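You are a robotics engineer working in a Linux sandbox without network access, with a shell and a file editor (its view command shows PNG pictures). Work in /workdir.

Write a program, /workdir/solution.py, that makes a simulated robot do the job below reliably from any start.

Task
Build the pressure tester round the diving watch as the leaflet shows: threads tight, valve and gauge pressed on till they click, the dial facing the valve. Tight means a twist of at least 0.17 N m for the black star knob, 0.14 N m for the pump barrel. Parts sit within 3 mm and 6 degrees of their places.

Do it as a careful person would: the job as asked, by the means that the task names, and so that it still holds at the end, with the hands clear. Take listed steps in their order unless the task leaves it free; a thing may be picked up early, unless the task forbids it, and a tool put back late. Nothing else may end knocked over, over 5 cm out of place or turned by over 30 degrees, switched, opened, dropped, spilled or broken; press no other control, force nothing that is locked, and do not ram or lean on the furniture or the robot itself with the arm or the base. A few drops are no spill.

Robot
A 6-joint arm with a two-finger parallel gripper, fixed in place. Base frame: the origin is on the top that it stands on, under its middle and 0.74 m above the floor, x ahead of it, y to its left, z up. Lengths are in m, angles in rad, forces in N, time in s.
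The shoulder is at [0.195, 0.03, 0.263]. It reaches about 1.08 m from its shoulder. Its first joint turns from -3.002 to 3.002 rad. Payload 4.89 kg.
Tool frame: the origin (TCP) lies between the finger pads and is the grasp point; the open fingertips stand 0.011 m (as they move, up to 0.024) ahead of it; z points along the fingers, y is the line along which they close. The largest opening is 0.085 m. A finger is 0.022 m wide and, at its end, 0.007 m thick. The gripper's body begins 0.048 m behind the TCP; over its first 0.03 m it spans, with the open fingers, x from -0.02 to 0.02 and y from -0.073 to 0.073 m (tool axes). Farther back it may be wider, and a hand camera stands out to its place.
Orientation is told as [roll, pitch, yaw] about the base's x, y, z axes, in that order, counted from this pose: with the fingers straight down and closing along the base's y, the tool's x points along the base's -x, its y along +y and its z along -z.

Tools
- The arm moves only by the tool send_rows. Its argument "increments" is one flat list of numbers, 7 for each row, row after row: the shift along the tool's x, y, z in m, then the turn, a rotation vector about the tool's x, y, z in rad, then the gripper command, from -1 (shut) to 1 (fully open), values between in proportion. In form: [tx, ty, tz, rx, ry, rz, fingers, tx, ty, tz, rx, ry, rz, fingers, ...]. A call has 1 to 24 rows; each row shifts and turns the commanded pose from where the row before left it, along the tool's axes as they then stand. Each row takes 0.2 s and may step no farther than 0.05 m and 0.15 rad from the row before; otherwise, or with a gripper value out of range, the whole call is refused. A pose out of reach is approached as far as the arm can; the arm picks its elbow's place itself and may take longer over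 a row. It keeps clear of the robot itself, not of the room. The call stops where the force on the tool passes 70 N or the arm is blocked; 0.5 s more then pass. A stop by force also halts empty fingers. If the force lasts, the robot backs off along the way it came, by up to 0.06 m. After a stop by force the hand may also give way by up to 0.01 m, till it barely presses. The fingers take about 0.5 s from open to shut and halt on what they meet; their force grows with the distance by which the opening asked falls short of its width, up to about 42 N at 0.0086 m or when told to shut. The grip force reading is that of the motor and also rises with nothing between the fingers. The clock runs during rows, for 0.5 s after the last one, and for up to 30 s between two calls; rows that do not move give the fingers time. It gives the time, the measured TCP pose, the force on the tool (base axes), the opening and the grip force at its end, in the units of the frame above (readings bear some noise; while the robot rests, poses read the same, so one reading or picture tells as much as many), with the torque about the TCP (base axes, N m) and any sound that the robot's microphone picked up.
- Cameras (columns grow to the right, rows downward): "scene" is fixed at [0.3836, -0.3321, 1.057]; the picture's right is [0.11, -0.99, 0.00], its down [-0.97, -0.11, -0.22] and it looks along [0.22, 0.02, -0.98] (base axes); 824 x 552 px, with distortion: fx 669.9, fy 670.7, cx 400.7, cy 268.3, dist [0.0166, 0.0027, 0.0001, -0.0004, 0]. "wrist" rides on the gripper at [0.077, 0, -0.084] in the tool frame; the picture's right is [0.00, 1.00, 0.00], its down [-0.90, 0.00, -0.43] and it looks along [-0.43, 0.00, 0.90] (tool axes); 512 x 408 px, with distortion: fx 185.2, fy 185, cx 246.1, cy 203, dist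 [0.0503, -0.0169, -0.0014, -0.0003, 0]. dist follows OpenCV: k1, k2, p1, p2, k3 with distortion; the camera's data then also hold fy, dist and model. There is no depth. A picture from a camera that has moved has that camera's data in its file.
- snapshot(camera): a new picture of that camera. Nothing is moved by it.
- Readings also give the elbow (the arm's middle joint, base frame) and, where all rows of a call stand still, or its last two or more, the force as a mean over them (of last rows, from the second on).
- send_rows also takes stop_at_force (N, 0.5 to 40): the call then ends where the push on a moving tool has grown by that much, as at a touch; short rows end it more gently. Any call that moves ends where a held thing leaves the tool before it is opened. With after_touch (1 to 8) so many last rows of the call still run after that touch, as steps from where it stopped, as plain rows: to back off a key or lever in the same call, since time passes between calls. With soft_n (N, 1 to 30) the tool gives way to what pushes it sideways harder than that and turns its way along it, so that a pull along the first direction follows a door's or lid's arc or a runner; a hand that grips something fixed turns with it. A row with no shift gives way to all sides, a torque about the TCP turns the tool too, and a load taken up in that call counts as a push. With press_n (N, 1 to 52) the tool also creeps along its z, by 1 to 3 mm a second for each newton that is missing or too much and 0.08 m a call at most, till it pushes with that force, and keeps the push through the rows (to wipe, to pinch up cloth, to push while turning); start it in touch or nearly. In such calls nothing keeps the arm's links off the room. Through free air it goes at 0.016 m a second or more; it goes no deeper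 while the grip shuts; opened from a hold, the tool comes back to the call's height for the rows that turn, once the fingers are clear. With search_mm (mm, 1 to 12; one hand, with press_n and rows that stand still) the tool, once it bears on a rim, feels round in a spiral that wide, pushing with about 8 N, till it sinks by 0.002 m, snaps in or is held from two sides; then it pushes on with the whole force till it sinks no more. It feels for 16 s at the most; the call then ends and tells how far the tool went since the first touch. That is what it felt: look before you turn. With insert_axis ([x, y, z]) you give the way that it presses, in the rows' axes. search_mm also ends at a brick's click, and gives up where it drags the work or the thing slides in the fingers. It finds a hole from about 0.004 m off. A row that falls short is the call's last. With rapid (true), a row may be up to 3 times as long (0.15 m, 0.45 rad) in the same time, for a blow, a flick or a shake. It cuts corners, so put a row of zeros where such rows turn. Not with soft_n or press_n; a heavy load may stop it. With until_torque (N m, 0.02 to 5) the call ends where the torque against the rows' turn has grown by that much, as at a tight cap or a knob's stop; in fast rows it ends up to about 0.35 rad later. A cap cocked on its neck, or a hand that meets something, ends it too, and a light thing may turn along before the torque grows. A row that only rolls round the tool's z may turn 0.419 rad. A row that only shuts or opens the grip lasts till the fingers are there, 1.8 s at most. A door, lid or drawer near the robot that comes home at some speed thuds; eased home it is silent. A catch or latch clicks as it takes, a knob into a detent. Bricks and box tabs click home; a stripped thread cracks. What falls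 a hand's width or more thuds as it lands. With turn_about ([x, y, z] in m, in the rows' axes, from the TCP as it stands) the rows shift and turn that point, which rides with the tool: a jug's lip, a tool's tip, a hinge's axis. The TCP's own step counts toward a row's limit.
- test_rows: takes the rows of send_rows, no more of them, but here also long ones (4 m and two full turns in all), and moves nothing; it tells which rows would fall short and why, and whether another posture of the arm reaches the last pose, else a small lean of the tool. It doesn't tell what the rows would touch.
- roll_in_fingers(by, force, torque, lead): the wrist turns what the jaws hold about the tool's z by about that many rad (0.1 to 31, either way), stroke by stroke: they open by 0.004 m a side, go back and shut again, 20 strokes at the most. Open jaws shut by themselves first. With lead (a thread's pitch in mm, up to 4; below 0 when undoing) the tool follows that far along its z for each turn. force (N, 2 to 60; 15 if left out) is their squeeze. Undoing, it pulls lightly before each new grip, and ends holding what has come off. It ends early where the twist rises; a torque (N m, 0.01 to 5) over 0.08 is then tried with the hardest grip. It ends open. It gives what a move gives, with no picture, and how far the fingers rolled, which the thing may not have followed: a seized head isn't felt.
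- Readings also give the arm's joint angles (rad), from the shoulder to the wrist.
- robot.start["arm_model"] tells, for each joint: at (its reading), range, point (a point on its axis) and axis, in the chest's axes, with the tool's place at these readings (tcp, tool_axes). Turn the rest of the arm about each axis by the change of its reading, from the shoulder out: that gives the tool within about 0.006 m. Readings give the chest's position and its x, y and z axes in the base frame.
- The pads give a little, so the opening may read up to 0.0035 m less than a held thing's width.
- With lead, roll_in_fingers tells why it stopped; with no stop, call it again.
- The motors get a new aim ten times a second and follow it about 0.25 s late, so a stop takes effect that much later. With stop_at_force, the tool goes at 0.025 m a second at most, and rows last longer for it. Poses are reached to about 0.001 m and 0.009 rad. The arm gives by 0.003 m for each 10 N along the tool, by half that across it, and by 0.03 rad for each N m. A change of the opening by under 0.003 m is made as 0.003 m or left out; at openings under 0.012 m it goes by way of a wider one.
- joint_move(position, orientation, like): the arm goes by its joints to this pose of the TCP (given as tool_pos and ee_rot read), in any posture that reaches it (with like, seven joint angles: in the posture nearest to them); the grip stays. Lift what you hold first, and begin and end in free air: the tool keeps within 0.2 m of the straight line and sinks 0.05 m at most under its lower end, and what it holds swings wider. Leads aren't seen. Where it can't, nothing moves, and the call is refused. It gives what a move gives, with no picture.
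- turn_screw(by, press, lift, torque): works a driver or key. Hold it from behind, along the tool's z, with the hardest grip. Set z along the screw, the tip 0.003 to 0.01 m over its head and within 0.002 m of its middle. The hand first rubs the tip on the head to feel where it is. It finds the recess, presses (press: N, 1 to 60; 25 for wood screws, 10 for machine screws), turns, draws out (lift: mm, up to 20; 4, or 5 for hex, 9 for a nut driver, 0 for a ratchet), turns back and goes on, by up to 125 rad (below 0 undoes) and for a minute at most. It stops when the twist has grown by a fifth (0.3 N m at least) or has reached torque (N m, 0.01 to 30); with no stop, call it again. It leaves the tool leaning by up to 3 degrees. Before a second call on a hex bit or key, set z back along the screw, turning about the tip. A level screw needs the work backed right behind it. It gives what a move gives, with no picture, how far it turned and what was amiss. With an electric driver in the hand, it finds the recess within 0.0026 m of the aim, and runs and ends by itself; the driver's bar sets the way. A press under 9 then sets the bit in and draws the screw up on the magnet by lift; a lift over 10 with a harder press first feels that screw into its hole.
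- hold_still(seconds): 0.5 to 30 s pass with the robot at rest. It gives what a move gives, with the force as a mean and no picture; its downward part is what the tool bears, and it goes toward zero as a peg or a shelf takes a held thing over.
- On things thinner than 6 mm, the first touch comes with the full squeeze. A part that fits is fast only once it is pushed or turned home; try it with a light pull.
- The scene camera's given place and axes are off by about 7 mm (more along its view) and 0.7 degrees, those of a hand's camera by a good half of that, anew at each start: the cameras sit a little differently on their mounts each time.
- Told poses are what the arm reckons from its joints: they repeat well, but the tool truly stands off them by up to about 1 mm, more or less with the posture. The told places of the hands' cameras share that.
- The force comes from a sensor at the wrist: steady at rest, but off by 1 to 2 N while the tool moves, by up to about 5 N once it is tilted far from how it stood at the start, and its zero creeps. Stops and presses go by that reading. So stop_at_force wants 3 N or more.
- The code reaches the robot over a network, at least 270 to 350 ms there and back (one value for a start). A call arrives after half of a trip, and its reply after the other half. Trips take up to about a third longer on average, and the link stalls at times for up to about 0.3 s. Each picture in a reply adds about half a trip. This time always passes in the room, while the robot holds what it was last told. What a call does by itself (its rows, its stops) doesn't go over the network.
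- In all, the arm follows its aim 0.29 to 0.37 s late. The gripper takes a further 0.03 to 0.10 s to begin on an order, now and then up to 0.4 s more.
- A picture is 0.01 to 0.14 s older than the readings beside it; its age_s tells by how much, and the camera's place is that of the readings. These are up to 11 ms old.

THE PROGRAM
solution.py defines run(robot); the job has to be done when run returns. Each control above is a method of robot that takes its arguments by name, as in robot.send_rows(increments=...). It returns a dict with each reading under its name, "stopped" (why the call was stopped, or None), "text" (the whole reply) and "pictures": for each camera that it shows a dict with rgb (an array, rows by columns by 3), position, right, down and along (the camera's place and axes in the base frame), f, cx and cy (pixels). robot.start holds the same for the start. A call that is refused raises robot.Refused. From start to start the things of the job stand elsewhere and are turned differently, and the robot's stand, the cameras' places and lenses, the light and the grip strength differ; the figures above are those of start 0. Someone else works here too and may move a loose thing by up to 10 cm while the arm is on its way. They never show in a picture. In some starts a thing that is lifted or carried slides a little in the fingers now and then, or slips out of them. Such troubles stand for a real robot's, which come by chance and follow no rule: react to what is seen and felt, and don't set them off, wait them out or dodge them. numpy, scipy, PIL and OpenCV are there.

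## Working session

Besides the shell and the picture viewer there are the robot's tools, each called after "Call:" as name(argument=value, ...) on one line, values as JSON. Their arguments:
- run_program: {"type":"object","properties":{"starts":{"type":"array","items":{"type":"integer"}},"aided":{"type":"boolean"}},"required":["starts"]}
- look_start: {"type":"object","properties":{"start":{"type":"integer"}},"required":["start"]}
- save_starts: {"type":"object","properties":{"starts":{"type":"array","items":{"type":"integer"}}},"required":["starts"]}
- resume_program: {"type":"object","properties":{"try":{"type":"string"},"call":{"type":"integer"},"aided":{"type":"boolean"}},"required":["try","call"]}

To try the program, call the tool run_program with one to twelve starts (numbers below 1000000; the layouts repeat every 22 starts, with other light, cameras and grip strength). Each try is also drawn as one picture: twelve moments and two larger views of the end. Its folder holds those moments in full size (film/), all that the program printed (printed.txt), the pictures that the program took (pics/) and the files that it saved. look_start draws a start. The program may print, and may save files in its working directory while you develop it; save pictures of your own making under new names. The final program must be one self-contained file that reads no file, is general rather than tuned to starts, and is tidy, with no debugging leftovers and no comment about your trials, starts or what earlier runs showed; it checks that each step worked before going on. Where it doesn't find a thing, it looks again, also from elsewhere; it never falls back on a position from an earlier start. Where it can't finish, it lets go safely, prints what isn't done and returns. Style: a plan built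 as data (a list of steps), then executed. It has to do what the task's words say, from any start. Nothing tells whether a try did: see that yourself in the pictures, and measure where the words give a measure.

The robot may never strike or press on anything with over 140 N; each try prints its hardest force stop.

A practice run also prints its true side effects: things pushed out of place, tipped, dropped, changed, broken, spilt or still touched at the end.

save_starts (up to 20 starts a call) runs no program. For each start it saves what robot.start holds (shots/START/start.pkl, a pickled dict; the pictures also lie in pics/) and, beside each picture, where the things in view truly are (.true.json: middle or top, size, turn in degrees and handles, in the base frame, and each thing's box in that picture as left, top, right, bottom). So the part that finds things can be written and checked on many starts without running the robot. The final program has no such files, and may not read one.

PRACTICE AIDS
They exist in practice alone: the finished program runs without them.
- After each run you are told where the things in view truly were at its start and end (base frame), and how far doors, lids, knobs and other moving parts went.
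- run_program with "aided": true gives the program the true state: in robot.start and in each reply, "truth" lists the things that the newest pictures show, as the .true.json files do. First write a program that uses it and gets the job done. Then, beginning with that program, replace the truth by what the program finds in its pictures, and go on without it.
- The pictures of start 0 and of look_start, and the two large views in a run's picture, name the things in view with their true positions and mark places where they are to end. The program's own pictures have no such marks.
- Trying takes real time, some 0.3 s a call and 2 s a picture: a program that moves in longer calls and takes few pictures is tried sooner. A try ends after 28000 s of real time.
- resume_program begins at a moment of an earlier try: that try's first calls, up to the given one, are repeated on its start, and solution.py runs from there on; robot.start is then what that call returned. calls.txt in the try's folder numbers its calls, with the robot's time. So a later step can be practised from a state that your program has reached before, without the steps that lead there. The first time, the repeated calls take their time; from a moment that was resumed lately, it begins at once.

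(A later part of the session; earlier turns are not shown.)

Call:
run_program(starts=[340,341,342,343])

```text
start 340: the program ran to its end; ended at 2823 s after 1352 calls; force stops 0; side effects: none; picture: runs/057_start340/film.png
truly, at the start (base frame, m): tester base middle [0.237, -0.48, 0.067], turned -90.0 degrees; black seal ring middle [0.21, -0.201, 0.019], turned -90.0 degrees; watch stand middle [0.073, -0.322, 0.02], turned 176.0 degrees; diving watch middle [0.348, -0.321, 0.015], turned -55.0 degrees; clear cylinder middle [0.416, -0.1, 0.04], turned -144.0 degrees; orange lip seal middle [0.262, -0.33, 0.014], turned 128.0 degrees; chamber lid middle [0.219, -0.778, 0.025], turned -134.0 degrees; pump plunger middle [0.378, -0.784, 0.053], turned 5.0 degrees; black star knob middle [0.31, -0.509, 0.012], turned -99.0 degrees; black star knob middle [0.358, -0.408, 0.016], turned 115.0 degrees; black star knob middle [0.13, -0.401, 0.008], turned 165.0 degrees; pressure gauge middle [0.422, -0.578, 0.01], turned 114.0 degrees; red bleed valve middle [0.437, -0.723, 0.015], turned 117.0 degrees; pump barrel middle [0.415, -0.497, 0.017], turned -80.0 degrees; pressure tester leaflet middle [0.581, -0.48, 0.133], turned -90.0 degrees; seal board middle [0.305, -0.256, 0.01], turned -90.0 degrees
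truly, at the end (base frame, m): tester base middle [0.237, -0.48, 0.067], turned -91.0 degrees; black seal ring middle [0.24, -0.45, 0.024], turned 111.0 degrees; watch stand middle [0.24, -0.45, 0.044], turned -125.0 degrees; diving watch middle [0.238, -0.45, 0.067], turned 90.0 degrees; clear cylinder middle [0.24, -0.45, 0.067], turned -129.0 degrees; chamber lid middle [0.251, -0.45, 0.13], turned -91.0 degrees; pump plunger middle [0.239, -0.548, 0.092], turned 67.0 degrees; black star knob middle [0.286, -0.45, 0.129], turned 78.0 degrees; black star knob middle [0.216, -0.489, 0.129], turned 99.0 degrees; black star knob middle [0.217, -0.41, 0.129], turned 62.0 degrees; pressure gauge middle [0.24, -0.45, 0.171], turned -91.0 degrees; red bleed valve middle [0.214, -0.45, 0.136], turned -147.0 degrees; pump barrel middle [0.239, -0.548, 0.071], turned -143.0 degrees; knob board middle [0.356, -0.493, 0.004], turned -88.0 degrees; pump board middle [0.305, -0.704, 0.022], turned -90.0 degrees; pressure tester leaflet middle [0.581, -0.48, 0.133], turned -90.0 degrees
lay the black ring round the boss: the part slipped out of the fingers
lay the black ring round the boss: the part slipped out of the fingers
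slide the plunger into the barrel: the part slipped out of the fingers
slide the plunger into the barrel: the part slipped out of the fingers

start 341: the program ran to its end; ended at 2355 s after 1137 calls; force stops 1, the hardest at 70 N; side effects: none; picture: runs/057_start341/film.png
truly, at the start (base frame, m): tester base middle [0.237, -0.48, 0.067], turned -90.0 degrees; black seal ring middle [0.232, -0.158, 0.019], turned -94.0 degrees; watch stand middle [0.233, -0.265, 0.028], turned 130.0 degrees; diving watch middle [0.36, -0.291, 0.015], turned 142.0 degrees; clear cylinder middle [0.394, -0.136, 0.048], turned 97.0 degrees; orange lip seal middle [0.048, -0.395, 0.006], turned 92.0 degrees; chamber lid middle [0.425, -0.775, 0.022], turned 65.0 degrees; pump plunger middle [0.387, -0.575, 0.045], turned 89.0 degrees; black star knob middle [0.123, -0.5, 0.008], turned -80.0 degrees; black star knob middle [0.394, -0.494, 0.016], turned 144.0 degrees; black star knob middle [0.44, -0.424, 0.008], turned 75.0 degrees; pressure gauge middle [0.216, -0.736, 0.018], turned 163.0 degrees; red bleed valve middle [0.338, -0.805, 0.015], turned 43.0 degrees; pump barrel middle [0.087, -0.649, 0.017], turned -128.0 degrees; seal board middle [0.323, -0.22, 0.01], turned -94.0 degrees; pressure tester leaflet middle [0.581, -0.48, 0.133], turned -90.0 degrees
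truly, at the end (base frame, m): tester base middle [0.237, -0.479, 0.067], turned -90.0 degrees; black seal ring middle [0.239, -0.449, 0.024], turned -26.0 degrees; watch stand middle [0.239, -0.449, 0.044], turned -167.0 degrees; diving watch middle [0.238, -0.449, 0.067], turned 90.0 degrees; clear cylinder middle [0.239, -0.449, 0.067], turned 129.0 degrees; chamber lid middle [0.25, -0.449, 0.13], turned -90.0 degrees; pump plunger middle [0.238, -0.547, 0.092], turned -14.0 degrees; black star knob middle [0.285, -0.449, 0.129], turned -139.0 degrees; black star knob middle [0.216, -0.409, 0.129], turned 150.0 degrees; black star knob middle [0.216, -0.489, 0.129], turned -116.0 degrees; pressure gauge middle [0.239, -0.449, 0.171], turned -90.0 degrees; red bleed valve middle [0.213, -0.449, 0.136], turned -150.0 degrees; pump barrel middle [0.239, -0.547, 0.071], turned 24.0 degrees; knob board middle [0.365, -0.442, 0.004], turned -86.0 degrees; pump board middle [0.256, -0.715, 0.022], turned -88.0 degrees; pressure tester leaflet middle [0.581, -0.48, 0.133], turned -90.0 degrees
press the valve on: the part slipped out of the fingers

start 342: the program ran to its end; ended at 2136 s after 1043 calls; force stops 1, the hardest at 70 N; side effects: none; picture: runs/057_start342/film.png
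truly, at the start (base frame, m): tester base middle [0.247, -0.467, 0.067], turned -90.0 degrees; black seal ring middle [0.207, -0.185, 0.019], turned -86.0 degrees; watch stand middle [0.329, -0.253, 0.028], turned -29.0 degrees; diving watch middle [0.362, -0.348, 0.007], turned 5.0 degrees; clear cylinder middle [0.427, -0.179, 0.048], turned -142.0 degrees; orange lip seal middle [0.191, -0.294, 0.014], turned 134.0 degrees; chamber lid middle [0.199, -0.688, 0.025], turned -164.0 degrees; pump plunger middle [0.245, -0.799, 0.053], turned -176.0 degrees; black star knob middle [0.09, -0.503, 0.008], turned -132.0 degrees; black star knob middle [0.36, -0.563, 0.016], turned 2.0 degrees; black star knob middle [0.416, -0.396, 0.008], turned -107.0 degrees; pressure gauge middle [0.456, -0.809, 0.01], turned 132.0 degrees; red bleed valve middle [0.182, -0.803, 0.015], turned -34.0 degrees; pump barrel middle [0.091, -0.683, 0.017], turned 57.0 degrees
truly, at the end (base frame, m): tester base middle [0.246, -0.467, 0.067], turned -90.0 degrees; black seal ring middle [0.248, -0.437, 0.024], turned -26.0 degrees; watch stand middle [0.247, -0.437, 0.044], turned 17.0 degrees; diving watch middle [0.246, -0.436, 0.067], turned 90.0 degrees; clear cylinder middle [0.248, -0.437, 0.067], turned 158.0 degrees; chamber lid middle [0.259, -0.437, 0.13], turned -90.0 degrees; pump plunger middle [0.248, -0.535, 0.092], turned -174.0 degrees; black star knob middle [0.294, -0.436, 0.129], turned -109.0 degrees; black star knob middle [0.225, -0.477, 0.129], turned 72.0 degrees; pressure gauge middle [0.248, -0.437, 0.171], turned -89.0 degrees; red bleed valve middle [0.222, -0.437, 0.136], turned 24.0 degrees; pump barrel middle [0.248, -0.535, 0.071], turned 115.0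 degrees; knob board middle [0.37, -0.531, 0.004], turned -86.0 degrees; pump board middle [0.252, -0.736, 0.022], turned -90.0 degrees; pressure tester leaflet middle [0.581, -0.48, 0.133], turned -90.0 degrees; seal board middle [0.305, -0.233, 0.01], turned -86.0 degrees
lay the black ring round the boss: the black seal ring is stuck

start 343: the program ran to its end; ended at 2381 s after 1124 calls; force stops 0; side effects: none; picture: runs/057_start343/film.png
truly, at the start (base frame, m): tester base middle [0.237, -0.58, 0.067], turned -90.0 degrees; black seal ring middle [0.089, -0.248, 0.019], turned -95.0 degrees; watch stand middle [0.119, -0.596, 0.02], turned 44.0 degrees; diving watch middle [0.157, -0.33, 0.017], turned -64.0 degrees; clear cylinder middle [0.42, -0.442, 0.044], turned 98.0 degrees; orange lip seal middle [0.437, -0.319, 0.006], turned 124.0 degrees; chamber lid middle [0.197, -0.889, 0.025], turned -127.0 degrees; pump plunger middle [0.306, -0.891, 0.015], turned 134.0 degrees; black star knob middle [0.116, -0.505, 0.008], turned -49.0 degrees; black star knob middle [0.345, -0.678, 0.008], turned -155.0 degrees; black star knob middle [0.324, -0.631, 0.008], turned 10.0 degrees; pressure gauge middle [0.074, -0.752, 0.01], turned 37.0 degrees; red bleed valve middle [0.297, -0.802, 0.015], turned 65.0 degrees; pump barrel middle [0.469, -0.885, 0.013], turned -36.0 degrees; seal board middle [0.179, -0.31, 0.01], turned -95.0 degrees
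truly, at the end (base frame, m): tester base middle [0.238, -0.579, 0.067], turned -91.0 degrees; black seal ring middle [0.24, -0.549, 0.024], turned -16.0 degrees; watch stand middle [0.24, -0.549, 0.044], turned 104.0 degrees; diving watch middle [0.239, -0.549, 0.067], turned 88.0 degrees; clear cylinder middle [0.24, -0.549, 0.067], turned -128.0 degrees; chamber lid middle [0.252, -0.549, 0.13], turned -91.0 degrees; pump plunger middle [0.239, -0.647, 0.092], turned 138.0 degrees; black star knob middle [0.217, -0.588, 0.129], turned 100.0 degrees; black star knob middle [0.286, -0.549, 0.129], turned 171.0 degrees; pressure gauge middle [0.241, -0.549, 0.171], turned -91.0 degrees; red bleed valve middle [0.215, -0.548, 0.137], turned -155.0 degrees; pump barrel middle [0.239, -0.647, 0.071], turned -175.0 degrees; pump board middle [0.305, -0.804, 0.022], turned -90.0 degrees; knob board middle [0.388, -0.542, 0.004], turned -87.0 degrees; pressure tester leaflet middle [0.577, -0.601, 0.133], turned -91.0 degrees; fourth wheel middle [0.288, -0.998, 0.029], turned -90.0 degrees
slide the plunger into the barrel: the part slipped out of the fingers
```

```bash
cd /workdir; cmp solution.py final_v12.py && cmp solution.py runs/057_start343/solution.py && echo same; cat exp/t102.py; python3 exp/t102.py 057 340:0.24:-0.45 341:0.239:-0.449 342:0.248:-0.437 343:0.24:-0.549; cp v/m.png v/m057.png; python3 exp/t102.py 054 334:0.22:0.559 335:0.238:-0.448 336:0.168:-0.555 338:0.562:-0.278 339:0.752:0.245; cp v/m.png v/m054.png
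```

```text
same
"""side views of the finished chamber: python3 exp/t102.py RUN start:x:y ..."""
from dev import *
import json
ims=[]
for a in sys.argv[2:]:
    s,x,y=a.split(':'); run=f'{sys.argv[1]}_start{s}'; p=np.array([float(x),float(y),0.085])
    files=sorted(glob.glob(f'runs/{run}/pics/*wrist.png'),key=lambda f:int(os.path.basename(f).split('_')[0]))[-45:]
    best=[]
    for f in files:
        d=json.load(open(f[:-3]+'json')); v=p-d['position']; z=v@d['along']
        if z<0.05: continue
        px=np.array([v@d['right'],v@d['down']])/z*d['f']+(d['cx'],d['cy']); r=0.085*d['f']/z
        if px[0]-0.6*r<0 or px[0]+0.6*r>512 or px[1]-0.6*r<0 or px[1]+0.5*r>245: continue
        best.append((norm(v[:2])/norm(v)*min(1,0.2/norm(v))**0.7,f,px,r))
    best.sort(key=lambda b:-b[0])
    for _,f,px,r in (best[0],best[min(3,len(best)-1)]):
        k=150/r; im=cv2.warpAffine(cv2.imread(f),np.array([[k,0,150-k*px[0]],[0,k,150-k*px[1]]]),(300,300),flags=cv2.INTER_CUBIC)
        cv2.putText(im,f"{s} {os.path.basename(f)[:3]}/{os.path.basename(files[-1])[:3]}",(5,20),0,0.6,(0,255,255),2); ims.append(im)
mont(ims,6,'v/m.png')
```

View /workdir/v/m057.png

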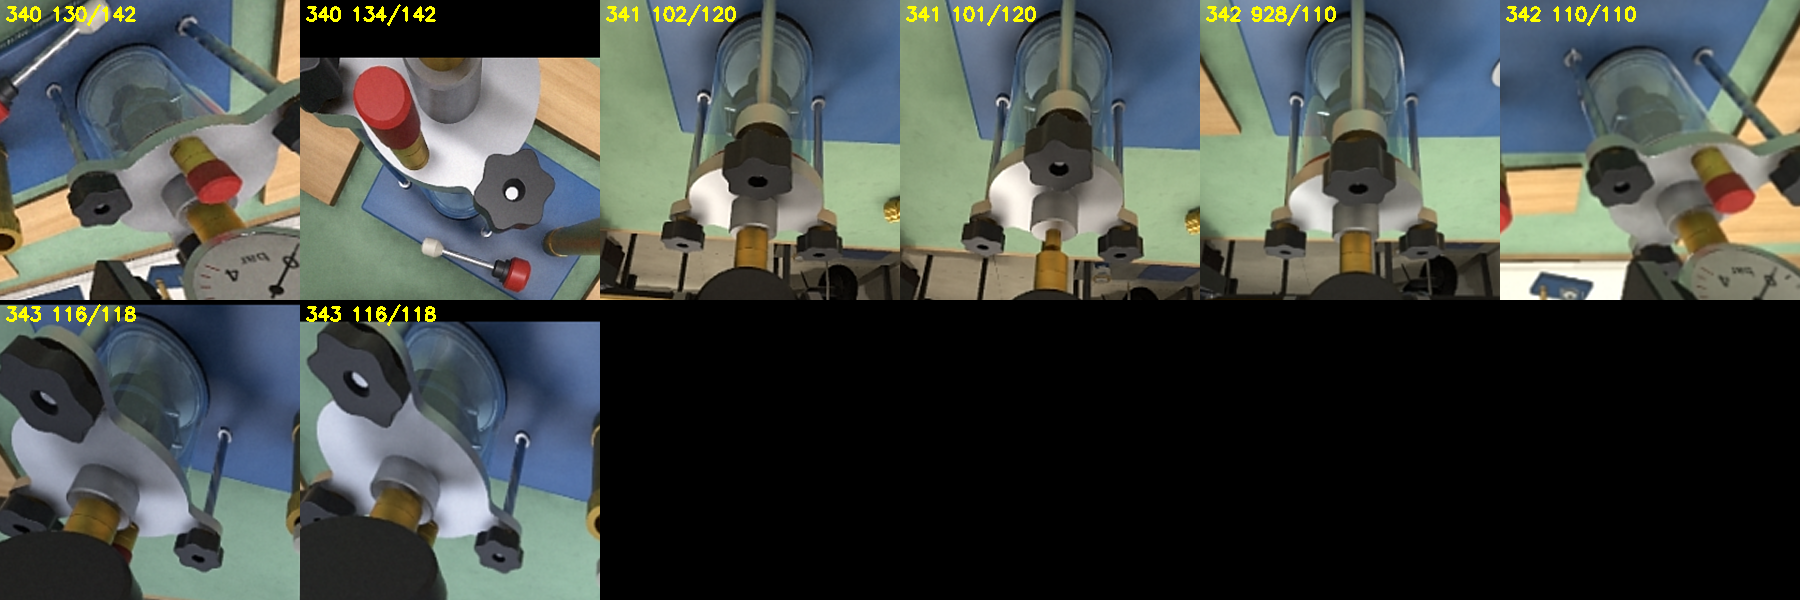

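View /workdir/v/m054.png

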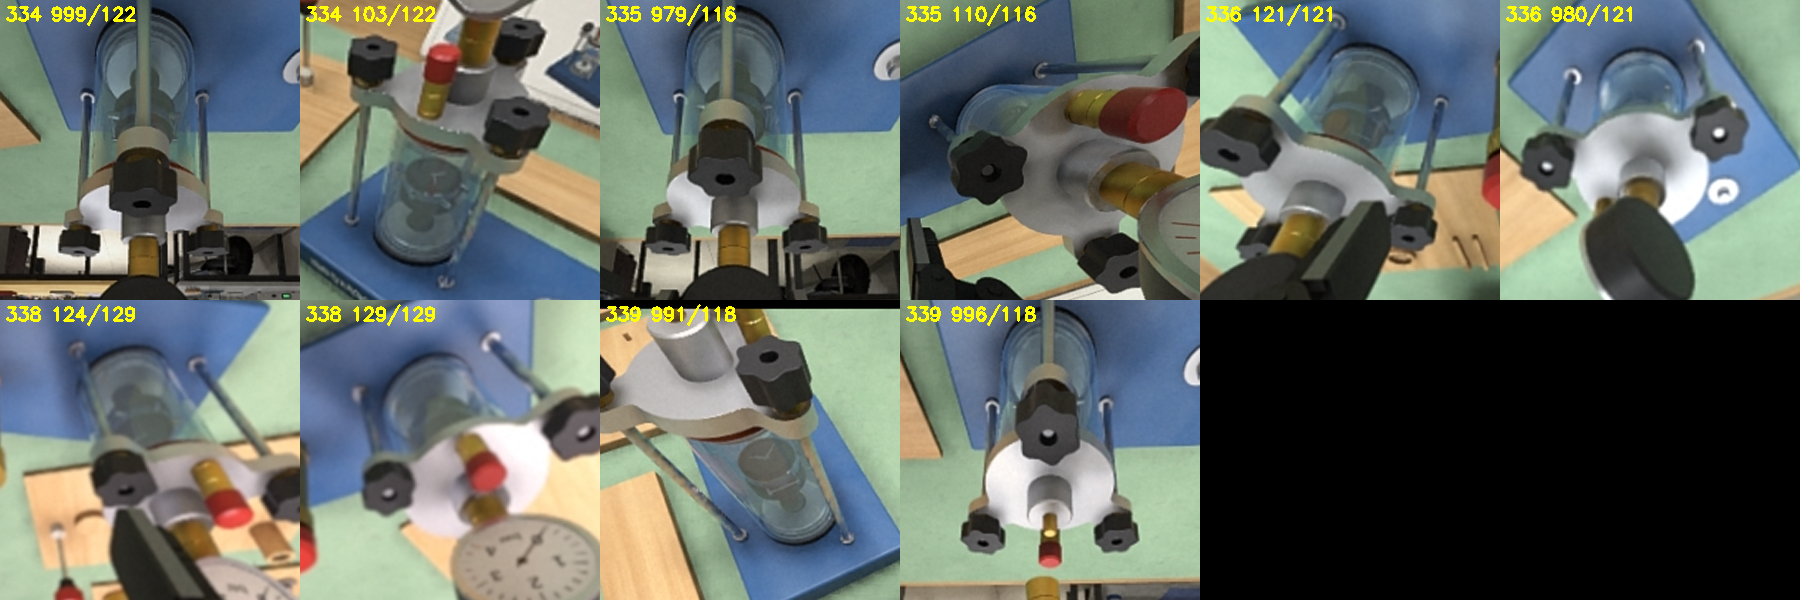

